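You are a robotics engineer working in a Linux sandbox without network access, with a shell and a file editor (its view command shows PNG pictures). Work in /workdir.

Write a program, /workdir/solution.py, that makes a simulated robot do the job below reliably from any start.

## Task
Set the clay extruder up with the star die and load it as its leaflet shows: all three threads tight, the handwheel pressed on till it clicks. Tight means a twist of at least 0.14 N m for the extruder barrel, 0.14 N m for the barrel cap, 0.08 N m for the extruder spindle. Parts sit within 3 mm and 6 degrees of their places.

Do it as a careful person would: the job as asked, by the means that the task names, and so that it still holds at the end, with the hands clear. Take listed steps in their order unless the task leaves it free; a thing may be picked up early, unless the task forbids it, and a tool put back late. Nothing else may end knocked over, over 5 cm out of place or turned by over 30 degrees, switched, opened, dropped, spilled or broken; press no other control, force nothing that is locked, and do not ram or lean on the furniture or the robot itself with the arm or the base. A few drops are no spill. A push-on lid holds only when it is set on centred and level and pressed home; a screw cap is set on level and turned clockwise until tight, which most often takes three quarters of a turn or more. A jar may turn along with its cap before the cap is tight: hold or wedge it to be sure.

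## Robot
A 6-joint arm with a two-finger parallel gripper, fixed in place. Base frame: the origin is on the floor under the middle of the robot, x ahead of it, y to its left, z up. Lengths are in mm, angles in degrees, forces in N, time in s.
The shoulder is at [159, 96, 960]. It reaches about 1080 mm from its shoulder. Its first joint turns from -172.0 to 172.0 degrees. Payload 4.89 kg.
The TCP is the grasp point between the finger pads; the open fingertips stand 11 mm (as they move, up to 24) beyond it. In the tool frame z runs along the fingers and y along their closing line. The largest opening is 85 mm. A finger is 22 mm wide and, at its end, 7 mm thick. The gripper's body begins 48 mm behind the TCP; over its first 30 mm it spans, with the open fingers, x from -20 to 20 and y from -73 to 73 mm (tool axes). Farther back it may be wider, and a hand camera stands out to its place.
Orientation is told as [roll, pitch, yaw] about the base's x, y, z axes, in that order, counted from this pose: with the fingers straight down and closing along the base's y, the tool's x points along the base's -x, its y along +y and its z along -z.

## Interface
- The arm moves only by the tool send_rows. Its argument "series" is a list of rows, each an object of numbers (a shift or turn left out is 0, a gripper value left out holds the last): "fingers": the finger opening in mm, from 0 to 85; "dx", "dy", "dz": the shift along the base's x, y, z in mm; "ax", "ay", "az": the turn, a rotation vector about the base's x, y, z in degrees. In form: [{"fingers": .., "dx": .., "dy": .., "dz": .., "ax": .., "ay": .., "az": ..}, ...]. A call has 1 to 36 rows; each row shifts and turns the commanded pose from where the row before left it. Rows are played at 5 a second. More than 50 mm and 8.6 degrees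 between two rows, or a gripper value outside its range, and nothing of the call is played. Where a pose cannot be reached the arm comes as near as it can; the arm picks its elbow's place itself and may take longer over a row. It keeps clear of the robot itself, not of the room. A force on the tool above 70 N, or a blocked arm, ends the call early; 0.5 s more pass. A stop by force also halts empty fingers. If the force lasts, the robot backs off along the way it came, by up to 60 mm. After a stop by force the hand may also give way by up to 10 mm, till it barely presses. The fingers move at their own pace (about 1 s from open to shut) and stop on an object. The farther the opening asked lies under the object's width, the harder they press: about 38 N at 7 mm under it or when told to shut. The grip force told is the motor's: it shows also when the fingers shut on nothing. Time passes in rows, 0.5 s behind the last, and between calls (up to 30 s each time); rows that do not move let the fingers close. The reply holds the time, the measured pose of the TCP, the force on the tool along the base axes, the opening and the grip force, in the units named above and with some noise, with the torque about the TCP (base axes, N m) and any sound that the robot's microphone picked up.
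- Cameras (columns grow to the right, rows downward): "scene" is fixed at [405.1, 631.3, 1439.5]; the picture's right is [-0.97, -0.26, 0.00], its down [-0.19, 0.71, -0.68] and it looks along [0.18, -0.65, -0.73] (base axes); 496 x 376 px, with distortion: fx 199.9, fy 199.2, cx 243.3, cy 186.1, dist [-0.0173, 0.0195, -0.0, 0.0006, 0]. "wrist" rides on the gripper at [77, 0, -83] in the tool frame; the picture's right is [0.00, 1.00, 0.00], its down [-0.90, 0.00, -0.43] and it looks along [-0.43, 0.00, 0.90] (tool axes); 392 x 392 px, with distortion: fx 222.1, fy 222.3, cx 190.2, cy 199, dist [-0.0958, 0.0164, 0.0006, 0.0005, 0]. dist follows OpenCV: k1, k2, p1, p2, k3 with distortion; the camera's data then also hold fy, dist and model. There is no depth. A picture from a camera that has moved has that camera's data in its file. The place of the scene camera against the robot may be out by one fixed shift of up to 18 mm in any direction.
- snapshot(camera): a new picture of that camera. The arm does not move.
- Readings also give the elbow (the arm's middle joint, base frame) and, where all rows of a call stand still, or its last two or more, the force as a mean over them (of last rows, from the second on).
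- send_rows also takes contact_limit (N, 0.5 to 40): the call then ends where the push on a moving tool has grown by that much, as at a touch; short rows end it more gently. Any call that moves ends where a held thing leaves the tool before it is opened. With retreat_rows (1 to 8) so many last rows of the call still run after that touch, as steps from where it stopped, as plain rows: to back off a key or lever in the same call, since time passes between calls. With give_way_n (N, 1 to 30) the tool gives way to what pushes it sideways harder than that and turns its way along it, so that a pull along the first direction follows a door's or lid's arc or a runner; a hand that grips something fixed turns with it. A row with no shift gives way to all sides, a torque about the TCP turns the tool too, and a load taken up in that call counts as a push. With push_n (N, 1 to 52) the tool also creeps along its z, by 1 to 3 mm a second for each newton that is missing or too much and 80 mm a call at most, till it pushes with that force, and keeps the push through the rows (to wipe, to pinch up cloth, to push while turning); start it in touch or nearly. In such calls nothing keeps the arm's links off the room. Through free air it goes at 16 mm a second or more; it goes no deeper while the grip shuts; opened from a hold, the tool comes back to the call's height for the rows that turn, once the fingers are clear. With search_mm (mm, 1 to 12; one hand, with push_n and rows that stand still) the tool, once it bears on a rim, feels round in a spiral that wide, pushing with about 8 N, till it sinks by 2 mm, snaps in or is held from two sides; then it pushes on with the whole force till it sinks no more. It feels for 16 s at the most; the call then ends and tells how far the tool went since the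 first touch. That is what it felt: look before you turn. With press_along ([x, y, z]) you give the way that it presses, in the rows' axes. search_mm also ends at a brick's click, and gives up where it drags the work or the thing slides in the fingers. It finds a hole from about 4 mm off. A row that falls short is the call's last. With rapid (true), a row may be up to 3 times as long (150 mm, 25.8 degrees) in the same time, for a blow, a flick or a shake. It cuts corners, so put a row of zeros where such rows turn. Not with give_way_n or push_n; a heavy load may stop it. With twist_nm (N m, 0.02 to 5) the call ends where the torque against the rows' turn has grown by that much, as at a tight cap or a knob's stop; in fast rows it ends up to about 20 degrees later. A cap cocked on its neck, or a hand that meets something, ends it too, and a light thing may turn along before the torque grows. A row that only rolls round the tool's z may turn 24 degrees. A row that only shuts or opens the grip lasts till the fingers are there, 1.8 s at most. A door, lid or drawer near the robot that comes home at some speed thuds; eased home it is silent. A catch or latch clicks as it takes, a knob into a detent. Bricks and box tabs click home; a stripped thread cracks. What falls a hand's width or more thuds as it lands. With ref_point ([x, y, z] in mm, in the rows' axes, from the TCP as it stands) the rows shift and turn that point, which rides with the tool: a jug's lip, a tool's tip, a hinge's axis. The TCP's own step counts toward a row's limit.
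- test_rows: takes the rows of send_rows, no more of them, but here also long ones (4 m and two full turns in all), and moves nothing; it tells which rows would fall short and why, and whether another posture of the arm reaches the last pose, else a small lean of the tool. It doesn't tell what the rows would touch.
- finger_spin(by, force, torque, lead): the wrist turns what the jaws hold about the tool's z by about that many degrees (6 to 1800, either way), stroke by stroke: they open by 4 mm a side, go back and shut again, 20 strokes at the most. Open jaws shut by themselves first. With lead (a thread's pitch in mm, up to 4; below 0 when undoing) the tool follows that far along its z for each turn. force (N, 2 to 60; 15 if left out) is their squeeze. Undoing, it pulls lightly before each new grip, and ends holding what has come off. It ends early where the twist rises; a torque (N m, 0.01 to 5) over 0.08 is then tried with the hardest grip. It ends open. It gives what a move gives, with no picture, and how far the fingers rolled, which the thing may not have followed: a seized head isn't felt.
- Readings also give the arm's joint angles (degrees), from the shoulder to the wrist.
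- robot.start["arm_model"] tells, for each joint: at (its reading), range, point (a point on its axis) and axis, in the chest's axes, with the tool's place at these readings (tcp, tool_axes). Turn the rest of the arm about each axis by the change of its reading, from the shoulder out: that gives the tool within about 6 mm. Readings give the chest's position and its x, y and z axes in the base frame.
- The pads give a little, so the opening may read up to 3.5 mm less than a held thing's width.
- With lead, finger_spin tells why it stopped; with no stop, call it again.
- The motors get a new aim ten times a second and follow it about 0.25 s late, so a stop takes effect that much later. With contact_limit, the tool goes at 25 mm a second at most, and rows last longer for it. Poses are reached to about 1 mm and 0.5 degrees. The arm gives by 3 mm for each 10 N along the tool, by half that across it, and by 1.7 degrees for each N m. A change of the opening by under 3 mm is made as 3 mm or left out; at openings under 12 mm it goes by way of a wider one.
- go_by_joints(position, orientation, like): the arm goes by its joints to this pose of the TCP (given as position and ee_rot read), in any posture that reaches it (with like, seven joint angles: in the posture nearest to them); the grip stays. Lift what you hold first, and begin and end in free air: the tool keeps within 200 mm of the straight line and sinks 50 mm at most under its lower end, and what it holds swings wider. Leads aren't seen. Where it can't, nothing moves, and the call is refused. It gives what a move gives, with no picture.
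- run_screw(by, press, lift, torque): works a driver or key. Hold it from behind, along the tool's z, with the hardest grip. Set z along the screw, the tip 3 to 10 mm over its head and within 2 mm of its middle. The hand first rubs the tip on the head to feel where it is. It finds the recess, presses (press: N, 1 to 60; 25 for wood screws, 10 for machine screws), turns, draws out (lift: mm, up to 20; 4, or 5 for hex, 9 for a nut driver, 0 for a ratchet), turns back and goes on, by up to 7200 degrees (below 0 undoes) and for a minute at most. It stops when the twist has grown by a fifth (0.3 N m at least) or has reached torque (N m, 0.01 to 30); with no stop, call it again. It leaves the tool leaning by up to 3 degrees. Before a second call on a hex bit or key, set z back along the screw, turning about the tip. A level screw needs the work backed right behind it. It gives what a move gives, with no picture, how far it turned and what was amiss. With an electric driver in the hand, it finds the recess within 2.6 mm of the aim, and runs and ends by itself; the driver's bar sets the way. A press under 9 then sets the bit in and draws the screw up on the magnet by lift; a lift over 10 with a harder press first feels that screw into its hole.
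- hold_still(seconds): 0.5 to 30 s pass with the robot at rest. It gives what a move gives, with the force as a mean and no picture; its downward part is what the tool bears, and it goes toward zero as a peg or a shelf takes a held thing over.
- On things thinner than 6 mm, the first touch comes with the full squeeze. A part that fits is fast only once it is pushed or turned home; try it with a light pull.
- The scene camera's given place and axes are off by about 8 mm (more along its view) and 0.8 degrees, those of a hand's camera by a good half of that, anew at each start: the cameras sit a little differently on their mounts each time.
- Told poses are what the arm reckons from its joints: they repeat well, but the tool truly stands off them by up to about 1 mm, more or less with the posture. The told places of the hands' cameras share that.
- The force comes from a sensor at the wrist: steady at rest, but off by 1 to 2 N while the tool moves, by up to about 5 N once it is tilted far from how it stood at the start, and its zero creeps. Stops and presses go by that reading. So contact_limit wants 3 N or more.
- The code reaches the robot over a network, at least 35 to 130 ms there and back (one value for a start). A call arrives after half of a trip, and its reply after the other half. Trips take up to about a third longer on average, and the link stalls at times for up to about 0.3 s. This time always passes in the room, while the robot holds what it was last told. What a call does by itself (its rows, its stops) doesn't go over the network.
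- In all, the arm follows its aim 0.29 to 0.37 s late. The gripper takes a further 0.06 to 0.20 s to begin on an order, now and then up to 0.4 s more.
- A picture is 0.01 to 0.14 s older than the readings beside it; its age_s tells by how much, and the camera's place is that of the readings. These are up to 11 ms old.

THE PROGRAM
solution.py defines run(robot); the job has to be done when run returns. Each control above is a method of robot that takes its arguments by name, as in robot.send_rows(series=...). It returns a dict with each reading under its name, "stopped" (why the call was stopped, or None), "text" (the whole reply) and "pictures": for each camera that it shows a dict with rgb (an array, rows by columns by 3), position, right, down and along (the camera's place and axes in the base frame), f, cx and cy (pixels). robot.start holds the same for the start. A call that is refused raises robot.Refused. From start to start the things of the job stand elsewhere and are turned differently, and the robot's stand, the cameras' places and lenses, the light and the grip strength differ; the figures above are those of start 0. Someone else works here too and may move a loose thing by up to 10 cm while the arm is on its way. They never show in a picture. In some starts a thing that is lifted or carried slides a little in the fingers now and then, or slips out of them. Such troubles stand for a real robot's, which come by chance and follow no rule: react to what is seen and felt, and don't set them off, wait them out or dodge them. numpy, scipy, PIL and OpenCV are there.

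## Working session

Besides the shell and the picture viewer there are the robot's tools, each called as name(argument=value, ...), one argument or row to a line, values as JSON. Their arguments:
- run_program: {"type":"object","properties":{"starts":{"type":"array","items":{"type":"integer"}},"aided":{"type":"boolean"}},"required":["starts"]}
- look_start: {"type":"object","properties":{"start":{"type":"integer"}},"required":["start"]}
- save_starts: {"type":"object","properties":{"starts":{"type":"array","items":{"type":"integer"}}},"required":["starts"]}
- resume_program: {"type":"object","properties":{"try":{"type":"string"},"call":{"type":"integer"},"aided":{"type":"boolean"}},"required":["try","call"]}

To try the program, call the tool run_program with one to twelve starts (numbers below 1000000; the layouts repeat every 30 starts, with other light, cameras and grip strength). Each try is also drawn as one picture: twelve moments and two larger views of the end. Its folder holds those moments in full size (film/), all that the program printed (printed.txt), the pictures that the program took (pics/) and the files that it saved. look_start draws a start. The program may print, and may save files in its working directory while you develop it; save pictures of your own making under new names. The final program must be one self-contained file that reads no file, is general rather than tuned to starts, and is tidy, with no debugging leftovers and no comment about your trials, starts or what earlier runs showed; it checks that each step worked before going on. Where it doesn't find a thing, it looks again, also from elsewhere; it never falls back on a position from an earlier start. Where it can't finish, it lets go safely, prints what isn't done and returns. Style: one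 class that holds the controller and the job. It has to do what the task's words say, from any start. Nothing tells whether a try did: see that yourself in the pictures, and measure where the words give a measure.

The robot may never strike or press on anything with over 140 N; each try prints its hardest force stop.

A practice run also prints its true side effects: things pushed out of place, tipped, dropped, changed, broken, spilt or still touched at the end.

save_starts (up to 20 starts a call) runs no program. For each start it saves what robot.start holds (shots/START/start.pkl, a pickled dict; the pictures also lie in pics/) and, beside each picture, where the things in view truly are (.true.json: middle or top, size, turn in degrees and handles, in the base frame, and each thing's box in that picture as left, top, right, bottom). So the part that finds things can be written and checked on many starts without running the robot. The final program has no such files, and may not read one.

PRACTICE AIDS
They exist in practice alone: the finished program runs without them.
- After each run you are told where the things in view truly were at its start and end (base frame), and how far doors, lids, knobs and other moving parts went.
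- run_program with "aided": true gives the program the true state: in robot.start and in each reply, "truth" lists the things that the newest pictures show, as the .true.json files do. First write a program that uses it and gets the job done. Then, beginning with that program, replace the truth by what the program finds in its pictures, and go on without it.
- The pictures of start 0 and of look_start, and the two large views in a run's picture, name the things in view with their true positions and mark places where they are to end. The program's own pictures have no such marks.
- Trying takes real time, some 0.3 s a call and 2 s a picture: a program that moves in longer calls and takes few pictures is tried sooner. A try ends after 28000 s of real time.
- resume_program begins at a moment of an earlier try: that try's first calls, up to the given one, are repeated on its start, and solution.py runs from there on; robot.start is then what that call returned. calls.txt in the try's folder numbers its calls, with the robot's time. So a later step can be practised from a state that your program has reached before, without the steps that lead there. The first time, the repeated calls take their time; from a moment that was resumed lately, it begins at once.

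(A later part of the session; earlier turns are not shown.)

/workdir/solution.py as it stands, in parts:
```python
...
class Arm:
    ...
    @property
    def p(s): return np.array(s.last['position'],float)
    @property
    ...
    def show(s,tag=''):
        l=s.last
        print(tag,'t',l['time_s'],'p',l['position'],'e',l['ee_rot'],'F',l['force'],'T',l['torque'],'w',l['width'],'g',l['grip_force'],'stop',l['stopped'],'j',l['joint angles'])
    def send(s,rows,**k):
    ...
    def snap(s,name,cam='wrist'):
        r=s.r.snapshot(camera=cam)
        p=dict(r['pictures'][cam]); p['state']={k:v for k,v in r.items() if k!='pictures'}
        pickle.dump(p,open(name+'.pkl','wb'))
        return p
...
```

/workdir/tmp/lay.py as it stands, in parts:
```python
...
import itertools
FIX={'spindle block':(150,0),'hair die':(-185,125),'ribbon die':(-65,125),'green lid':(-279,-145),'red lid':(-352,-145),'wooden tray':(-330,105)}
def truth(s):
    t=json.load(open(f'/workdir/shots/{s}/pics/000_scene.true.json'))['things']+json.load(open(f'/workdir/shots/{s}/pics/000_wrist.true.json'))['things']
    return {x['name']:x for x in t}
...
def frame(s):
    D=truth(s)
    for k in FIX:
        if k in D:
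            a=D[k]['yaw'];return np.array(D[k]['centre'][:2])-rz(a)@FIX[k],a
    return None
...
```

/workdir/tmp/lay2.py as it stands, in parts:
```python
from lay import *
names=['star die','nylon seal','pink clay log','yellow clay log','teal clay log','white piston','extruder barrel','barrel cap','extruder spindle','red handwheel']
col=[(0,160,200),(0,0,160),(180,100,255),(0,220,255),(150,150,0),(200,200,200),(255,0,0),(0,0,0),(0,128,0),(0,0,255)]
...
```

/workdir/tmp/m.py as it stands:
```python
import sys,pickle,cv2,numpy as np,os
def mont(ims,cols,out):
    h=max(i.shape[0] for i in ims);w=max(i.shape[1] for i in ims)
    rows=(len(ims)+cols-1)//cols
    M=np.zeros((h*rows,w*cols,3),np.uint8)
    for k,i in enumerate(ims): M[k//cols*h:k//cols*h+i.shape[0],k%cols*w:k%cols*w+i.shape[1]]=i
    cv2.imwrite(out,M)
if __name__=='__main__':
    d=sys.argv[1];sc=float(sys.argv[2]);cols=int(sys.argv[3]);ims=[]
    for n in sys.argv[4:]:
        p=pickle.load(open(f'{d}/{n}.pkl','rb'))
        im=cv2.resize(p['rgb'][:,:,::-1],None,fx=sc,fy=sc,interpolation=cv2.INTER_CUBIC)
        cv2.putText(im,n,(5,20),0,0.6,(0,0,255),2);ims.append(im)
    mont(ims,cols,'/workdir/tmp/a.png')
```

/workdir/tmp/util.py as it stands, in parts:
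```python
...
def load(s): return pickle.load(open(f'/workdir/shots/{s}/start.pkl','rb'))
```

```bash
mkdir -p /workdir/src; cd /workdir/src; cat > 00_head.py <<'E'
"""Assemble and load the clay extruder as its leaflet shows.

Lengths are in mm, angles in degrees.  Poses are 4 x 4 matrices in the base
frame.  A part's own frame has its origin in the middle of its foot and z along
its axis.  The bench frame has its origin on the table under the stand's seat,
x towards the spindle block and y towards the leaflet.
"""
import itertools

import cv2
import numpy as np
from scipy.optimize import least_squares
from scipy.spatial.transform import Rotation

UP = np.array([0.0, 0.0, 1.0])
TABLE_Z = 740.0
HAND_DOWN = np.diag([-1.0, 1.0, -1.0])

# The arm: foot of the first axis, link lengths and sideways offsets.
ARM_FOOT = np.array([60.0, 0.0, 960.0])
UPPER_ARM, FOREARM, WRIST_SIDE, WRIST_LINK, HAND_LENGTH, ARM_SIDE = 425.0, 392.0, 127.0, 100.0, 242.0, 7.0
JOINT_RANGE = np.array([[-160, 160], [-85, 105], [12, 158], [-55, 260], [25, 155], [-165, 165]])

# The bench, in the bench frame.  Boxes are (x0, x1, y0, y1, height).
STAND_TOP, SEAT_TOP, BLOCK_TOP = 53.0, 57.0, 37.0
BLOCK_AT = np.array([150.0, 10.0])
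SIDE_WALL, BACK_WALL, FRONT_EDGE = 296.0, 470.0, -200.0
LEAFLET_X, LEAFLET_FOOT, LEAFLET_TOP, LEAFLET_LEAN = (-170.0, 250.0), 241.0, 265.0, 28.0
BOXES = np.array([
    [-54, 54, -31, 31, STAND_TOP],
    [-78, 78, -11, 11, 11],
    [120, 180, -20, 40, BLOCK_TOP],
    [-425, -235, -8, 238, 25],
    [-555, -297, -82, -38, 30],
    [-600, -257, -157, -113, 12]])

# Each part is a stack of coaxial cylinders (radius, from, to), listed from its foot up.
SHAPES = {
    'die': [(14.0, 0, 10), (8.5, 10, 13)],
    'seal': [(14.0, 0, 9)],
    'barrel': [(23.0, 0, 20), (15.0, 20, 80), (15.5, 80, 90)],
    'pink log': [(10.6, 0, 16)],
    'yellow log': [(10.6, 0, 16)],
    'teal log': [(10.6, 0, 16)],
    'piston': [(11.0, 0, 14)],
    'cap': [(20.0, 0, 10), (21.0, 10, 15), (9.0, 15, 20)],
    'spindle': [(3.8, 0, 40), (13.0, 40, 53), (3.3, 53, 63)],
    'handwheel': [(12.0, 0, 9), (24.0, 9, 21)],
    'ribbon die': [(14.0, 0, 10), (8.5, 10, 13)],
    'hair die': [(14.0, 0, 10), (8.5, 10, 13)],
    'seat': [(17.0, 0, SEAT_TOP - STAND_TOP)],
}


def unit(v):
    return v / np.linalg.norm(v, axis=-1, keepdims=True)


def turn(vector):
    """Rotation matrix of a rotation vector in degrees."""
    return Rotation.from_rotvec(np.array(vector, float), degrees=True).as_matrix()


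def turn_of(matrix):
    return Rotation.from_matrix(matrix).as_rotvec(degrees=True)


def make_pose(position=(0, 0, 0), rotation=np.eye(3)):
    pose = np.eye(4)
    pose[:3, :3], pose[:3, 3] = rotation, position
    return pose


def shifted(pose, shift):
    pose = pose.copy()
    pose[..., :3, 3] += shift
    return pose


def apply(pose, points):
    """Points of a pose's own frame in the frame around it."""
    return np.asarray(points, float) @ np.swapaxes(pose[..., :3, :3], -1, -2) + (
        pose[:3, 3] if pose.ndim == 2 else pose[:, None, :3, 3])


def invert(pose):
    return np.linalg.inv(pose)


def hand_rotation(yaw, tilt=0.0):
    """Fingers closing level; a positive tilt raises the camera and points them away from it."""
    return turn([0, 0, yaw]) @ turn([0, -tilt, 0]) @ HAND_DOWN


def line(start, goal, step, step_turn=6.0):
    """Poses on the straight way after start, up to goal."""
    shift, swing = goal[:3, 3] - start[:3, 3], turn_of(goal[:3, :3] @ start[:3, :3].T)
    count = int(np.ceil(max(np.linalg.norm(shift) / step, np.linalg.norm(swing) / step_turn, 1e-6)))
    return np.array([make_pose(start[:3, 3] + shift * s, turn(swing * s) @ start[:3, :3])
                     for s in np.arange(1, count + 1) / count])


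def ring(radius, height, count=24):
    angle = np.arange(count) * 2 * np.pi / count
    return np.stack([radius * np.cos(angle), radius * np.sin(angle), np.full(count, float(height))], 1)


def tip_reach(opening):
    """How far the fingertips stand beyond the TCP."""
    return np.sqrt(57.0 ** 2 - (opening / 2 - 5.5) ** 2) - 32.4


def hand_spheres(opening):
    """The hand as spheres (x, y, z, radius) in the tool frame."""
    half, tip = opening / 2, tip_reach(opening)
    outline = [(0, 0), (4, 0), (7.5, 0), (13, 7), (0, 8), (13.5, 14), (0, 16), (14, 22), (0, 25), (14, 32)]
    side = [(x, half + y, tip - z, 0) for x in (-11, -5.5, 0, 5.5, 11) for y, z in outline]
    knuckle = np.array([half + 24, tip - 52])
    crank = np.array([np.interp(opening, [0, 28, 85], [50, 57, 63]), np.interp(opening, [0, 28, 85], [-62, -70, -88])])
    side += [(x, *(knuckle + (crank - knuckle) * s), 10) for x in (-5, 5) for s in (0, 0.33, 0.67, 1)]
    side += [(x, half + 9, tip - 45, 9) for x in (-11, 11)] + [(x, 25, -70, 14) for x in (-7, 7)]
    body = [(0, 0, -63, 16), (80, 0, -99, 22), (55, 0, -117, 9), (-42, 0, -94, 18), (-42, 0, -112, 18)]
    body += [(0, 0, z, 42) for z in (-112, -140, -170, -205)]
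    return np.array(side + [(x, -y, z, r) for x, y, z, r in side] + body, float)


def solve_arm(poses):
    """Joint angles for tool poses, whether they can be had, and the arm's links as spheres."""
    x, z = poses[:, :3, 0], poses[:, :3, 2]
    wrist = poses[:, :3, 3] - HAND_LENGTH * z - ARM_FOOT
    offset = (WRIST_SIDE + ARM_SIDE) / np.hypot(wrist[:, 0], wrist[:, 1])
    pan = np.arctan2(wrist[:, 1], wrist[:, 0]) - np.arcsin(np.minimum(offset, 1))
    out = np.stack([np.cos(pan), np.sin(pan), 0 * pan], 1)
    side = np.cross(UP, out)
    lean = np.arctan2(-z[:, 2], (z * out).sum(1))
    link = out * np.sin(lean)[:, None] + UP * np.cos(lean)[:, None]
    bend = wrist - WRIST_LINK * link
    end = bend - WRIST_SIDE * side
    r, h = (end * out).sum(1), end[:, 2]
    elbow = np.arccos(np.clip((r * r + h * h - UPPER_ARM ** 2 - FOREARM ** 2) / (2 * UPPER_ARM * FOREARM), -1, 1))
    lift = np.arctan2(r, h) - np.arctan2(FOREARM * np.sin(elbow), UPPER_ARM + FOREARM * np.cos(elbow))
    joints = np.degrees(np.stack([
        pan, lift, elbow, lift + elbow + np.pi / 2 - lean, np.arccos(np.clip((z * side).sum(1), -1, 1)),
        np.arctan2((np.cross(x, link) * z).sum(1), -(link * x).sum(1))], 1))
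    reachable = ((joints >= JOINT_RANGE[:, 0]) & (joints <= JOINT_RANGE[:, 1])).all(1) & (offset < 0.8)
    top = UPPER_ARM * (out * np.sin(lift)[:, None] + UP * np.cos(lift)[:, None]) + ARM_SIDE * side
    centres = [wrist, wrist - 25 * z, (wrist + bend) / 2, bend, bend - 25 * link, (bend + end) / 2, end, end - 25 * side]
    centres += [end + (top - end) * s for s in (0.2, 0.4, 0.6, 0.8, 1)]
    return joints, reachable, np.stack(centres, 1) + ARM_FOOT


def tool_pose(joints):
    pan, lift, elbow, pitch, swing, roll = np.radians(joints)
    out = np.array([np.cos(pan), np.sin(pan), 0])
    side, lean = np.cross(UP, out), lift + elbow + np.pi / 2 - pitch
    upper, fore, link, normal = (out * np.sin(a) + UP * np.cos(a) for a in (lift, lift + elbow, lean, lean + np.pi / 2))
    z = normal * np.sin(swing) + side * np.cos(swing)
    x = turn(z * np.degrees(roll)) @ -link
    position = (ARM_FOOT + UPPER_ARM * upper + FOREARM * fore + (WRIST_SIDE + ARM_SIDE) * side
                + WRIST_LINK * link + HAND_LENGTH * z)
    return make_pose(position, np.stack([x, np.cross(z, x), z], 1))


def project(view, points):
    """Pixels of points; those out of the lens's field come back far off the picture."""
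    local = (np.asarray(points, float) - view['pose'][:3, 3]) @ view['pose'][:3, :3]
    x, y = np.moveaxis(local[..., :2] / np.maximum(local[..., 2:], 1e-3), -1, 0)
    k1, k2, p1, p2, k3 = view['dist']
    r2 = np.minimum(x * x + y * y, 3.0)
    scale = 1 + r2 * (k1 + r2 * (k2 + r2 * k3))
    bent = np.stack([x * scale + 2 * p1 * x * y + p2 * (r2 + 2 * x * x),
                     y * scale + 2 * p2 * x * y + p1 * (r2 + 2 * y * y)], -1)
    return np.where((r2 < 3.0)[..., None], bent * np.diag(view['K'])[:2] + view['K'][:2, 2], -1e4)


def on_plane(view, pixels, z):
    """Where the rays through pixels meet the level z."""
    flat = cv2.undistortPoints(np.array(pixels, float).reshape(-1, 1, 2), view['K'], view['dist']).reshape(-1, 2)
    rays = np.c_[flat, np.ones(len(flat))] @ view['pose'][:3, :3].T
    eye = view['pose'][:3, 3]
    return eye + rays * (z - eye[2]) / np.minimum(rays[:, 2:], -1e-3)


def sample(image, pixels):
    """Nearest values of a map at pixels, zero outside it."""
    column, row = np.moveaxis(np.round(pixels).astype(int), -1, 0)
    inside = (column >= 0) & (row >= 0) & (column < image.shape[1]) & (row < image.shape[0])
    return image[row * inside, column * inside] * inside


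def grid(xs, ys, z):
    return np.array([(x, y, z) for x in xs for y in ys], float)


def camera_pose(picture):
    axes = np.stack([picture['right'], picture['down'], picture['along']], 1)
    return make_pose(picture['position'], Rotation.from_matrix(axes).as_matrix())


def read_picture(picture, pose):
    """A picture with its lens, its camera's pose and its logarithmic colours."""
    rgb = np.asarray(picture['rgb'], np.float32)
    log = np.log(cv2.GaussianBlur(rgb, (0, 0), 0.7) + 3)
    return {'rgb': rgb, 'pose': pose, 'dist': np.array(picture.get('dist', np.zeros(5)), float),
            'K': np.array([[picture['f'], 0, picture['cx']],
                           [0, picture.get('fy', picture['f']), picture['cy']], [0, 0, 1]], float),
            'red': log[..., 0] - log[..., 1], 'blue': log[..., 2] - log[..., 1], 'light': log.mean(2)}


E
cat > 10_motion.py <<'E'
class ExtruderJob:
    """The controller and the job."""

    def __init__(self, robot):
        self.robot = robot
        self.state = robot.start
        self.aim = self.tool
        self.opening = float(self.state['width'])
        self.mount = invert(self.tool) @ camera_pose(robot.start['pictures']['wrist'])
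        self.lens = read_picture(robot.start['pictures']['wrist'], np.eye(4))
        self.bench = None
        self.loose = {}
        self.stack_top = SEAT_TOP
        self.held = None

    # ---- The room as obstacles

    def room_distance(self, points, without=None):
        """Distance of points from the furniture, the assembly and the loose things, the table aside."""
        x, y, z = np.moveaxis(apply(invert(self.bench), points), -1, 0)
        lean = np.radians(LEAFLET_LEAN)
        leaflet = np.maximum.reduce([(LEAFLET_FOOT - y) * np.cos(lean) + z * np.sin(lean),
                                     LEAFLET_X[0] - x, x - LEAFLET_X[1], z - LEAFLET_TOP])
        nearest = np.minimum.reduce([SIDE_WALL - x, BACK_WALL - y, leaflet - 3])
        if without != 'stack':
            nearest = np.minimum(nearest, np.maximum(np.hypot(x, y) - 28, z - self.stack_top))
        low = z < 160
        x, y, z, points = x[low], y[low], z[low], points[low]
        near = [np.maximum.reduce([x0 - x, x - x1, y0 - y, y - y1, z - top]) for x0, x1, y0, y1, top in BOXES]
        for name, pose in self.loose.items():
            if name != without:
                local = apply(invert(pose), points)
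                off_axis, along = np.hypot(local[:, 0], local[:, 1]), local[:, 2]
                spare = 3 if name == 'handwheel' else 0
                near += [np.maximum.reduce([off_axis - r - spare, h0 - along, along - h1]) for r, h0, h1 in SHAPES[name]]
        nearest[low] = np.minimum(nearest[low], np.minimum.reduce(near))
        return nearest

    def clearance(self, poses, opening, load=None, without=None):
        """Room around hand, arm and load (name, pose in the tool) at each pose; negative where it can't be had."""
        poses = np.reshape(poses, (-1, 4, 4))
        _, reachable, links = solve_arm(poses)
        room = np.full(len(poses), -100.0)
        if not reachable.any():
            return room
        spheres = hand_spheres(opening)
        hand = apply(poses[reachable], spheres[:, :3])
        pedestal = np.hypot(*np.moveaxis(hand[..., :2] - ARM_FOOT[:2], -1, 0)) - 150
        above_table = 4 * (hand[..., 2] - spheres[:, 3] - TABLE_Z)
        gaps = [np.minimum(self.room_distance(hand, without), pedestal) - spheres[:, 3], above_table,
                self.room_distance(links[reachable], without) - 55]
        if load:
            skin = np.vstack([ring(r, h, 10) for r, h0, h1 in SHAPES[load[0]]
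                              for h in np.linspace(h0, h1, 2 + int(h1 - h0) // 15)])
            gaps.append(self.room_distance(apply(poses[reachable] @ load[1], skin), without) + 3)
        room[reachable] = np.hstack(gaps).min(1)
        return room

    def in_sight(self, eyes, points, without=None):
        """For each eye, the share of points that nothing in the room hides from it."""
        points = np.reshape(points, (1, -1, 1, 3))
        rays = points + unit(np.reshape(eyes, (-1, 1, 1, 3)) - points) * np.arange(4, 150, 7.0)[:, None]
        return (self.room_distance(rays, without).min(2) > 0).mean(1)

    # ---- Moving

    @property
    def tool(self):
        rotation = Rotation.from_euler('xyz', self.state['ee_rot'], degrees=True).as_matrix()
        return make_pose(self.state['position'], rotation @ HAND_DOWN)

    def send(self, rows, **options):
        """Play rows; returns why they were stopped, or None."""
        self.state = self.robot.send_rows(series=rows, **options)
        if self.state['stopped'] and 'left the tool' in self.state['stopped']:
            self.held = None
        return self.state['stopped']

    def follow(self, poses, rest=1, **options):
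        """Go through poses, a row each; returns why the move was stopped, or None."""
        poses = list(poses) + [poses[-1]] * rest
        for first in range(0, len(poses), 36):
            rows = []
            for pose in poses[first:first + 36]:
                step = np.r_[pose[:3, 3] - self.aim[:3, 3], turn_of(pose[:3, :3] @ self.aim[:3, :3].T)]
                rows.append(dict(zip(('dx', 'dy', 'dz', 'ax', 'ay', 'az'), np.round(step, 4).tolist())))
                self.aim = pose
            stopped = self.send(rows, **options)
            if stopped:
                self.aim = self.tool
                return stopped
        return None

    def move(self, goal, step=12.0, **options):
        return self.follow(line(self.aim, goal, step), **options)

    def set_fingers(self, opening):
        self.opening = float(np.clip(opening, 0, 85))
        self.send([{'fingers': self.opening}])

    def raised(self, pose, level):
        """The pose lifted to a level, drawn in towards the arm as far as its reach demands."""
        inward = unit((ARM_FOOT - pose[:3, 3]) * [1, 1, 0])
        for pull in range(0, 200, 10):
            high = shifted(pose, UP * max(level - pose[2, 3], 0) + inward * pull)
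            if solve_arm(high[None])[1][0]:
                return high
        return pose

    @staticmethod
    def swing(start, goal, step):
        """Poses between two others, evenly by the joints, easing in and out."""
        first, last = solve_arm(np.array([start, goal]))[0]
        rough = np.array([tool_pose(first + (last - first) * s) for s in np.linspace(0, 1, 9)])
        length = np.linalg.norm(np.diff(rough[:, :3, 3], axis=0), axis=1).max()
        angle = np.linalg.norm(turn_of(rough[1:, :3, :3] @ rough[:-1, :3, :3].transpose(0, 2, 1)), axis=1).max()
        count = int(np.ceil(8 * 1.25 * max(length / step, angle / 8.0, 1e-3)))
        share = np.arange(1, count + 1) / count
        share = (share + share * share * (3 - 2 * share)) / 2
        return np.array([tool_pose(first + (last - first) * s) for s in share])

    def route(self, goal, step):
        """The lowest free way to a pose: up, across (if need be, round by the front of the stand) and down."""
        start, width = self.aim, float(self.state['width'])
        ends = self.clearance([start, goal], width, self.held)
        front = apply(self.bench, [-60, -120, 0])
        for level, detour in itertools.product(TABLE_Z + np.arange(50, 420, 25), (False, True)):
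            stations = [self.raised(start, level), self.raised(goal, level)]
            if detour:
                joints = solve_arm(np.array(stations))[0].mean(0)
                facing = np.degrees(np.arctan2(front[1], front[0] - ARM_FOOT[0])) - 12
                stations.insert(1, make_pose([*front[:2], level], hand_rotation(facing - joints[5])))
            legs = list(zip(stations, stations[1:]))
            across = np.vstack([self.swing(a, b, 15.0) for a, b in legs])
            if self.clearance(across, width, self.held).min() < min(14, *self.clearance(
                    [stations[0], stations[-1]], width, self.held).clip(6, None) - 1):
                continue
            if self.held and (across @ self.held[1])[:, 2, 3].min() < TABLE_Z + 20:
                continue
            rise, sink = line(start, stations[0], 6.0), line(stations[-1], goal, 6.0)
            if all(self.clearance(way, width, self.held).min() > min(end, 3) - 1.5 for way, end in zip((rise, sink), ends)):
                return np.vstack([line(start, stations[0], 20.0), *[self.swing(a, b, step) for a, b in legs],
                                  line(stations[-1], goal, 20.0)])
        raise RuntimeError('no free way for the arm')

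    def travel(self, goal):
        """Go to a pose through free air."""
        stopped = self.follow(self.route(goal, 30.0 if self.held else 42.0), rest=2)
        if stopped:
            raise RuntimeError(stopped)
        error = invert(goal) @ self.tool
        if np.linalg.norm(error[:3, 3]) > 2 or np.linalg.norm(turn_of(error[:3, :3])) > 1.5:
            self.aim = self.tool
            self.move(goal)

    # ---- Looking

    def look(self, camera='wrist'):
        picture = self.robot.snapshot(camera=camera)['pictures'][camera]
        if camera == 'scene':
            return read_picture(picture, camera_pose(picture))
        view = read_picture(picture, self.tool @ self.mount)
        view['tool'], view['opening'] = self.tool, float(self.state['width'])
        return view

    def viewpoints(self, target, distance, yaws, tilts, slope=-0.15):
        """Tool poses that have a target at that distance, a little above the picture's middle."""
        offset = apply(self.mount, unit(np.array([0, slope, 1.0])) * distance)
        rotations = [hand_rotation(yaw, tilt) for tilt in tilts for yaw in yaws]
        return np.array([make_pose(target - rotation @ offset, rotation) for rotation in rotations])

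    def turn_cost(self, poses):
        return np.abs(solve_arm(poses)[0][:, 5] - solve_arm(self.aim[None])[0][0, 5])

    def look_at(self, target, distance):
        """Take a picture of a point from as steeply above it as the arm allows."""
        tilts = np.array([-20, -10, 0, 10, 20, 30])
        poses = self.viewpoints(target, distance, range(0, 360, 15), tilts)
        cost = np.repeat(tilts, 24) * 2 + 0.2 * self.turn_cost(poses) + 0.2 * np.abs(solve_arm(poses)[0][:, 5])
        cost += 1000 * np.maximum(30 - self.clearance(poses, self.opening, self.held), 0)
        self.travel(poses[cost.argmin()])
        return self.look()

    @staticmethod
    def match_bench(view):
        """Best match (score, pose) of stand, spindle block and tray in a picture."""
        red, blue = view['red'], view['blue']
        paint = (blue > 0.15) & (red < -0.25)
        wood = (red > 0.22) & (red < 0.8) & (blue < -0.22) & (blue > -0.95)
        rows, columns = np.nonzero(paint)
        if not len(rows):
            return 0.0, None
        spots = on_plane(view, np.c_[columns, rows], TABLE_Z + STAND_TOP)[:, :2]
        spots = spots[np.abs(np.linalg.norm(spots, axis=1) - 700) < 400]
        spots = np.unique(np.round(spots / 8), axis=0) * 8
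        marks = [(grid(np.linspace(-47, 47, 6), np.linspace(-24, 24, 4), STAND_TOP), paint, 1.0),
                 (grid((128, 150, 172), (-12, 10, 32), BLOCK_TOP), wood, 0.6),
                 (grid(np.linspace(-410, -250, 4), np.linspace(10, 220, 4), 5), wood, 0.5)]
        best = 0.0, None
        for yaw in range(0, 360 if len(spots) else 0, 4):
            poses = np.array([make_pose([*spot, TABLE_Z], np.eye(3)) for spot in spots])
            poses[:, :3, :3] = turn([0, 0, yaw])
            score = sum(weight * sample(mask, project(view, apply(poses, points))).mean(1) for points, mask, weight in marks)
            if score.max() > best[0]:
                best = score.max(), poses[score.argmax()]
        return best

E
cat > dev_base.py <<'E'


import pickle, time
NAMES={'star die':'die','nylon seal':'seal','pink clay log':'pink log','yellow clay log':'yellow log','teal clay log':'teal log','white piston':'piston','extruder barrel':'barrel','barrel cap':'cap','extruder spindle':'spindle','red handwheel':'handwheel','ribbon die':'ribbon die','hair die':'hair die'}
def true_pose(t):
    R=turn([0,0,t['yaw']])@turn([0,t['tilt'],0])
    return make_pose(np.array(t['centre'])+[0,0,0]-R[:,2]*t['size'][2]/2,R)
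class Dev(ExtruderJob):
    n=0; tag=''; truth=None
    def note(s,r):
        if s.truth is None: s.truth={}
        for t in r.get('truth',[]): s.truth[t['name']]=t
    def show(s,tag=''):
        l=s.state
        print('  ',tag,'t',l['time_s'],'p',l['position'],'e',l['ee_rot'],'F',l['force'],'T',l['torque'],'w',l['width'],'g',l['grip_force'],'stop',l['stopped'], '| '+' '.join(x for x in l['text'].split('\n') if x.split(':')[0] not in ('time_s','position','ee_rot','force','torque','width','grip_force','joint angles','elbow','chest position','chest axes',"joints allow a turn about the tool's z of") and x!=l['stopped']))
    def look(s,camera='wrist'):
        r=s.robot.snapshot(camera=camera); s.note(r)
        class Fake:
            def snapshot(_,camera): return r
        real=s.robot; s.robot=Fake()
        try: v=super().look(camera)
        finally: s.robot=real
        s.n+=1
        pickle.dump(dict(pic=r['pictures'][camera],camera=camera,tool=s.tool,width=s.state['width'],truth=r.get('truth'),tag=s.tag,bench=s.bench,mount=s.mount,held=s.held,loose=dict(s.loose),stack=s.stack_top),open(f'v{s.n:03d}.pkl','wb'))
        return v
E
cat > dev_collect.py <<'E'
def run(robot):
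    j=Dev(robot); j.note(robot.start)
    pic=robot.start['pictures']['scene']
    sc,j.bench=j.match_bench(read_picture(pic,camera_pose(pic))); print(sc,j.bench[:3,3])
    j.tag='first'; v=j.look_at(apply(j.bench,[40,0,53]),330); j.show()
    print(solve_arm(j.tool[None])[0],j.state['joint angles'])
    sc,b=j.match_bench(v); print(sc,b[:3,3],turn_of(b[:3,:3]))
    t=j.truth['spindle block']; R=turn([0,0,t['yaw']]); j.bench=make_pose(np.array([*t['centre'][:2],740])-R@[150,10,0],R); print(j.bench[:3,3])
    j.tag='survey'
    for p in ([-110,-110,0],[160,-110,0],[150,120,0],[-110,120,0]):
        j.look_at(apply(j.bench,p),300)
    j.loose={NAMES[k]:true_pose(t) for k,t in j.truth.items() if k in NAMES}
    seat=apply(j.bench,[0,0,57]); pan=solve_arm(make_pose(seat,HAND_DOWN)[None])[0][0,0]
    j.tag='calib'
    for roll,h,tilt,dx in ((-150,35,0,0),(-90,110,0,0),(-30,35,0,0),(0,60,-22,30),(30,110,0,0),(90,35,0,0),(150,110,0,0)):
        R=hand_rotation(pan-roll,tilt); P=make_pose(seat+UP*h-R[:,0]*dx,R)
        if j.clearance(P,85)[0]<5: print('skip',roll); continue
        j.travel(P); print(np.round((invert(P)@j.tool)[:3,3],1)); j.look()
    for name in ['die','seal','pink log','yellow log','teal log','piston','cap','handwheel','barrel','spindle']:
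        if name not in j.loose: print('no',name); continue
        c=apply(j.loose[name],[0,0,SHAPES[name][-1][2]/2])
        tilts=np.array([0,10,-10,20,-20,30,40]); yaws=range(0,360,15)
        Rs=[hand_rotation(y,t) for t in tilts for y in yaws]
        P=np.array([make_pose(c-R[:,2]*70,R) for R in Rs])
        cost=np.repeat(abs(tilts),24)*5+0.2*j.turn_cost(P)+1000*np.maximum(8-j.clearance(P,85),0)
        cost+=300*(1-j.in_sight((P@j.mount)[:,:3,3],c+ring(12,0,6),name))
        if cost.min()>999: print('cannot',name); continue
        j.tag=name
        try: j.travel(P[cost.argmin()]); j.look()
        except RuntimeError as e: print(name,e); j.show()
E
cat 00_head.py 10_motion.py dev_base.py dev_collect.py > ../solution.py; cd ..; python3 -c "
import solution as S,pickle,numpy as np
for s in (0,4,9):
    d=pickle.load(open(f'shots/{s}/start.pkl','rb'))
    class R: start=d
    j=S.ExtruderJob(R);q=S.solve_arm(j.tool[None])[0][0];print(q.round(2),d['arm_model']['at'],np.abs(S.tool_pose(q)-j.tool).max())
    print(j.mount.round(3))
"
```

```text
[-45.75   7.29  92.55  99.84  90.   -45.75] [-45.77, 7.25, 0.0, 92.61, 99.9, 90.01, -45.77] 2.220446049250313e-16
[[-1.00e-03 -9.02e-01 -4.32e-01  7.69e+01]
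 [ 1.00e+00 -1.00e-03 -1.00e-03  2.00e-01]
 [ 1.00e-03 -4.32e-01  9.02e-01 -8.34e+01]
 [ 0.00e+00  0.00e+00  0.00e+00  1.00e+00]]
[-15.97  12.05  95.42 107.48  90.   -15.97] [-15.94, 12.06, 0.0, 95.4, 107.48, 90.01, -15.91] 1.1368683772161603e-13
[[ 1.00e-03 -9.03e-01 -4.30e-01  7.63e+01]
 [ 1.00e+00  2.00e-03 -1.00e-03  0.00e+00]
 [ 2.00e-03 -4.30e-01  9.03e-01 -8.34e+01]
 [ 0.00e+00  0.00e+00  0.00e+00  1.00e+00]]
[ 13.12  -0.62 111.73 111.02  89.98  13.22] [13.14, -0.62, 0.0, 111.73, 111.04, 89.98, 13.25] 2.2737367544323206e-13
[[-0.0000e+00 -9.0200e-01 -4.3100e-01  7.6144e+01]
 [ 1.0000e+00 -0.0000e+00 -1.0000e-03 -3.3000e-02]
 [ 1.0000e-03 -4.3100e-01  9.0200e-01 -8.2667e+01]
 [ 0.0000e+00  0.0000e+00  0.0000e+00  1.0000e+00]]
```

run_program(
  starts=[1,4],
  aided=true,
)

```text
start 1: the program ran to its end; ended at 84 s after 45 calls; force stops 0; side effects: none; picture: runs/006_start1/film.png
truly, at the start (base frame, mm): star die middle [801.0, 27.0, 746.0], turned -31.0 degrees; nylon seal middle [833.0, -71.0, 744.0], turned 34.0 degrees; yellow clay log middle [675.0, 0.0, 748.0], turned -106.0 degrees; teal clay log middle [714.0, 21.0, 748.0], turned 127.0 degrees; white piston middle [693.0, 106.0, 747.0], turned -47.0 degrees; extruder barrel middle [1070.0, -59.0, 760.0], turned -69.0 degrees; barrel cap middle [857.0, -177.0, 750.0], turned -94.0 degrees; extruder spindle middle [1041.0, 49.0, 753.0], turned 42.0 degrees; red handwheel middle [968.0, 87.0, 750.0], turned -71.0 degrees; clay tub strip middle [496.0, 320.0, 755.0], turned -45.0 degrees; blue lid middle [392.0, 318.0, 746.0], turned -45.0 degrees; tea towel middle [480.0, 553.0, 756.0], its own corners [[457.0, 584.0, 741.0], [458.0, 450.0, 757.0], [526.0, 464.0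, 741.0], [469.0, 660.0, 742.0]], 29% lying open; purple lid middle [443.0, 267.0, 746.0], turned -45.0 degrees; red lid middle [495.0, 215.0, 746.0], turned -45.0 degrees; wooden tray middle [687.0, 376.0, 752.0], turned -45.0 degrees; green lid middle [547.0, 163.0, 746.0], turned -45.0 degrees
truly, at the end (base frame, mm): star die middle [801.0, 27.0, 746.0], turned -31.0 degrees; yellow clay log middle [675.0, 0.0, 748.0], turned -106.0 degrees; teal clay log middle [714.0, 21.0, 748.0], turned 127.0 degrees; white piston middle [693.0, 106.0, 747.0], turned -47.0 degrees; extruder barrel middle [1070.0, -59.0, 760.0], turned -69.0 degrees; barrel cap middle [857.0, -177.0, 750.0], turned -94.0 degrees; extruder spindle middle [1041.0, 49.0, 753.0], turned 42.0 degrees; red handwheel middle [968.0, 87.0, 750.0], turned -71.0 degrees; spindle block middle [952.0, -37.0, 758.0], turned -45.0 degrees; ribbon die middle [889.0, 203.0, 746.0], turned -45.0 degrees; extruder leaflet middle [1116.0, 256.0, 873.0], turned -47.0 degrees; hair die middle [804.0, 288.0, 746.0], turned -45.0 degrees
1.5666666666666667 [824.  96. 740.]
    t 5.5 p [868.8, 9.4, 1018.1] e [0.1, 20.0, -74.8] F [-0.3, 0.7, -0.8] T [-0.08, 0.0, 0.01] w 85.3 g 0.1 stop None | mean force: [-0.14, 0.46, -0.68]
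[[-14.11631674  51.75732975  32.41195593  74.15458431  72.5981447
   59.16486349]] [-14.1, 51.8, 0.0, 32.3, 74.1, 72.6, 59.1]
0.5979166666666667 [864.  64. 740.] [  0.   0. -52.]
[838.86291501  61.99494937 740.        ]
[ 0.   0.5 -0.3]
[ 0.7 -0.2 -0.2]
[ 0.1 -0.3 -0.2]
[ 0.3 -0.5 -0. ]
[ 0.3 -0.3 -0.1]
[-0.3 -0.1 -0.2]
[-0.2  0.2  0.2]

start 4: the program ran to its end; ended at 79 s after 44 calls; force stops 0; side effects: none; picture: runs/006_start4/film.png
truly, at the start (base frame, mm): star die middle [388.0, -444.0, 746.0], turned 89.0 degrees; nylon seal middle [724.0, -296.0, 744.0], turned 117.0 degrees; pink clay log middle [394.0, -541.0, 748.0], turned 65.0 degrees; yellow clay log middle [488.0, -403.0, 748.0], turned 104.0 degrees; teal clay log middle [607.0, -306.0, 748.0], turned -116.0 degrees; white piston middle [561.0, -661.0, 747.0], turned -40.0 degrees; extruder barrel middle [707.0, -415.0, 760.0], turned -175.0 degrees; barrel cap middle [413.0, -237.0, 750.0], turned -124.0 degrees; extruder spindle middle [685.0, -520.0, 753.0], turned 62.0 degrees; red handwheel middle [611.0, -399.0, 750.0], turned 89.0 degrees; wooden tray middle [652.0, -70.0, 752.0], turned -90.0 degrees; clay tub strip middle [477.0, 25.0, 755.0], turned -90.0 degrees; hair die middle [672.0, -215.0, 746.0], turned -90.0 degrees; tea towel middle [631.0, 202.0, 756.0], its own corners [[636.0, 240.0, 741.0], [542.0, 145.0, 757.0], [600.0, 107.0, 741.0], [698.0, 286.0, 742.0]], 29% lying open; red lid middle [402.0, -48.0, 746.0], turned -90.0 degrees; purple lid middle [402.0, 25.0, 746.0], turned -90.0 degrees
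truly, at the end (base frame, mm): star die middle [388.0, -444.0, 746.0], turned 89.0 degrees; nylon seal middle [724.0, -296.0, 744.0], turned 117.0 degrees; pink clay log middle [394.0, -541.0, 748.0], turned 65.0 degrees; white piston middle [561.0, -661.0, 747.0], turned -40.0 degrees; extruder barrel middle [707.0, -415.0, 760.0], turned -175.0 degrees; extruder spindle middle [685.0, -520.0, 753.0], turned 62.0 degrees; red handwheel middle [611.0, -399.0, 750.0], turned 89.0 degrees; spindle block middle [547.0, -550.0, 758.0], turned -90.0 degrees; extruder leaflet middle [876.0, -440.0, 873.0], turned -90.0 degrees; hair die middle [672.0, -215.0, 746.0], turned -90.0 degrees
1.3166666666666667 [ 544. -408.  740.]
    t 4.7 p [586.3, -490.3, 1018.2] e [0.1, 20.0, -44.9] F [-0.3, 0.4, -0.5] T [-0.04, 0.01, -0.05] w 85.2 g 0.0 stop None | mean force: [-0.17, 0.31, -0.17]
[[-52.81909222  45.93884716  40.55337326  66.6550496   92.60171741
   -7.44644165]] [-52.8, 45.9, 0.0, 40.6, 66.7, 92.6, -7.5]
0.4791666666666667 [ 776. -512.  740.] [  0.   0. -48.]
[ 537. -400.  740.]
[-0.8 -0.1 -0.5]
[-0.6 -0.1 -0.3]
[ 0.1  0.3 -0.9]
[0.5 0.1 0. ]
[ 0.3 -0.1  0.3]
[ 0.4 -1.1  0. ]
[-0.1 -0.2  0.4]
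```

```bash
cd /workdir/tmp; cat > v.py <<'E'
import sys,glob,pickle,cv2,numpy as np
from m import mont
# v.py run scale cols idx...
run=sys.argv[1];sc=float(sys.argv[2]);cols=int(sys.argv[3]);ims=[]
fs=sorted(glob.glob(f'/workdir/runs/{run}/v*.pkl')) if len(sys.argv)==4 else [f'/workdir/runs/{run}/v{int(i):03d}.pkl' for i in sys.argv[4:]]
for f in fs:
    d=pickle.load(open(f,'rb'))
    im=cv2.resize((255*(d['pic']['rgb'][:,:,::-1]/255.)**.8).astype(np.uint8),None,fx=sc,fy=sc,interpolation=cv2.INTER_AREA if sc<1 else cv2.INTER_CUBIC)
    cv2.putText(im,f[-7:-4]+' '+d['tag'],(5,15),0,0.5,(0,0,255),2);ims.append(im)
mont(ims,cols,'/workdir/tmp/a.png')
E
python3 v.py 006_start1 0.66 6; python3 -c "
import pickle,glob
for f in sorted(glob.glob('../runs/006_start1/v*.pkl')):
    d=pickle.load(open(f,'rb'));print(d['tag'],[(t['centre'],t['yaw']) for t in d['truth'] if 'leaflet' in t['name']],end='; ')
"
```

```text
first [([1116.0, 256.0, 873.0], -47.0)]; survey []; survey []; survey [([1116.0, 256.0, 873.0], -47.0)]; survey [([1116.0, 256.0, 873.0], -47.0)]; calib [([1116.0, 256.0, 873.0], -47.0)]; calib [([1116.0, 256.0, 873.0], -47.0)]; calib [([1116.0, 256.0, 873.0], -47.0)]; calib [([1116.0, 256.0, 873.0], -47.0)]; calib [([1116.0, 256.0, 873.0], -47.0)]; calib [([1116.0, 256.0, 873.0], -47.0)]; calib [([1116.0, 256.0, 873.0], -47.0)]; die []; seal [([1116.0, 256.0, 873.0], -47.0)]; pink log [([1116.0, 256.0, 873.0], -47.0)]; yellow log []; teal log []; piston []; cap []; handwheel [([1116.0, 256.0, 873.0], -47.0)]; barrel [([1116.0, 256.0, 873.0], -47.0)]; spindle [([1116.0, 256.0, 873.0], -47.0)]; 
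```

View /workdir/tmp/a.png

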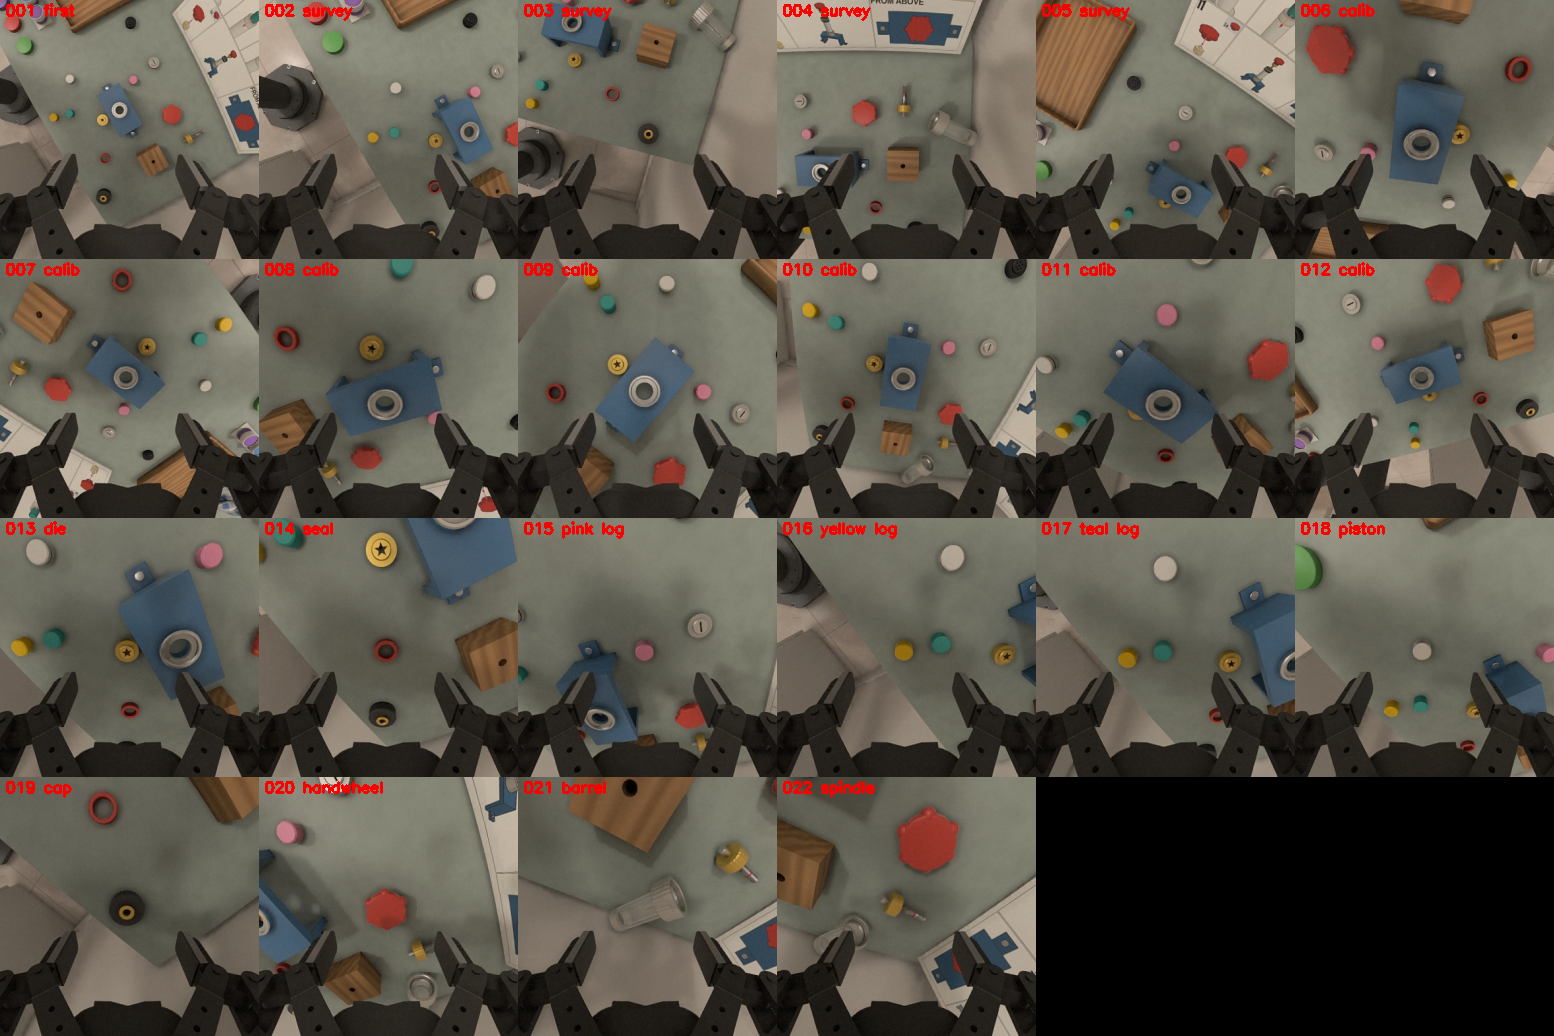

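```bash
cd /workdir/tmp; cat > off.py <<'E'
import sys,glob,pickle,cv2,numpy as np,os,types
SRC=sorted(glob.glob('/workdir/src/[0-9]*.py'))
S=types.ModuleType('S');exec(compile(''.join(open(f).read() for f in SRC)+open('/workdir/src/dev_base.py').read(),'core','exec'),S.__dict__)
open('/workdir/tmp/core_now.py','w').write(''.join(open(f).read() for f in SRC))
from m import mont
def job(run):
    d=pickle.load(open(sorted(glob.glob(f'/workdir/runs/{run}/v*.pkl'))[0],'rb'))
    st=pickle.load(open('/workdir/shots/0/start.pkl','rb'))
    class R: start=st
    j=S.ExtruderJob(R);j.mount=d['mount'];j.lens=S.read_picture(d['pic'],np.eye(4));return j
def views(run): return [pickle.load(open(f,'rb')) for f in sorted(glob.glob(f'/workdir/runs/{run}/v*.pkl'))]
def view(j,d):
    v=S.read_picture(d['pic'],d['tool']@j.mount);v['tool']=d['tool'];v['opening']=d['width'];return v
E
python3 -c "
from off import *
for r in ('006_start1','006_start4'):
    j=job(r);d=views(r)[0];v=view(j,d)
    print(v['pose'].round(2),S.camera_pose(d['pic']).round(2))
    px=S.project(v,S.apply(views(r)[2]['bench'],[[35,0,53],[160,20,37],[0,-100,0]]));print(px,S.sample(v['red'],px),S.sample(v['blue'],px))
    print(j.match_bench(v))
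"
```

```text
[[ 9.70000e-01  2.60000e-01  3.00000e-02  8.56690e+02]
 [ 2.60000e-01 -9.60000e-01 -9.00000e-02  5.11200e+01]
 [ 0.00000e+00  1.00000e-01 -1.00000e+00  1.12245e+03]
 [ 0.00000e+00  0.00000e+00  0.00000e+00  1.00000e+00]] [[ 9.6000e-01  2.6000e-01  3.0000e-02  8.5740e+02]
 [ 2.6000e-01 -9.6000e-01 -9.0000e-02  5.1400e+01]
 [ 0.0000e+00  9.0000e-02 -1.0000e+00  1.1226e+03]
 [ 0.0000e+00  0.0000e+00  0.0000e+00  1.0000e+00]]
[[191.74521974 187.73514839]
 [240.95000198 248.46765739]
 [131.60091054 197.61364226]] [-0.24968863  0.38754368  0.02058792] [ 0.17135334 -0.5251136  -0.15019703]
(np.float64(0.5979166666666667), array([[ 6.15661475e-01,  7.88010754e-01,  0.00000000e+00,
         8.64000000e+02],
       [-7.88010754e-01,  6.15661475e-01,  0.00000000e+00,
         6.40000000e+01],
       [ 0.00000000e+00,  0.00000000e+00,  1.00000000e+00,
         7.40000000e+02],
       [ 0.00000000e+00,  0.00000000e+00,  0.00000000e+00,
         1.00000000e+00]]))
[[ 7.10000e-01  7.10000e-01  7.00000e-02  5.55620e+02]
 [ 7.10000e-01 -7.00000e-01 -7.00000e-02 -4.59930e+02]
 [ 0.00000e+00  1.00000e-01 -1.00000e+00  1.12267e+03]
 [ 0.00000e+00  0.00000e+00  0.00000e+00  1.00000e+00]] [[ 7.0000e-01  7.1000e-01  7.0000e-02  5.5520e+02]
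 [ 7.1000e-01 -7.0000e-01 -7.0000e-02 -4.5980e+02]
 [ 0.0000e+00  1.0000e-01 -1.0000e+00  1.1226e+03]
 [ 0.0000e+00  0.0000e+00  0.0000e+00  1.0000e+00]]
[[193.19976978 156.69730912]
 [146.03259864 223.08928632]
 [165.83428002 103.11168151]] [-0.19879961  0.3810115  -0.02141714] [ 0.24835205 -0.4089017  -0.04841375]
(np.float64(0.4791666666666667), array([[ 6.69130606e-01,  7.43144825e-01,  0.00000000e+00,
         7.76000000e+02],
       [-7.43144825e-01,  6.69130606e-01,  0.00000000e+00,
        -5.12000000e+02],
       [ 0.00000000e+00,  0.00000000e+00,  1.00000000e+00,
         7.40000000e+02],
       [ 0.00000000e+00,  0.00000000e+00,  0.00000000e+00,
         1.00000000e+00]]))
```

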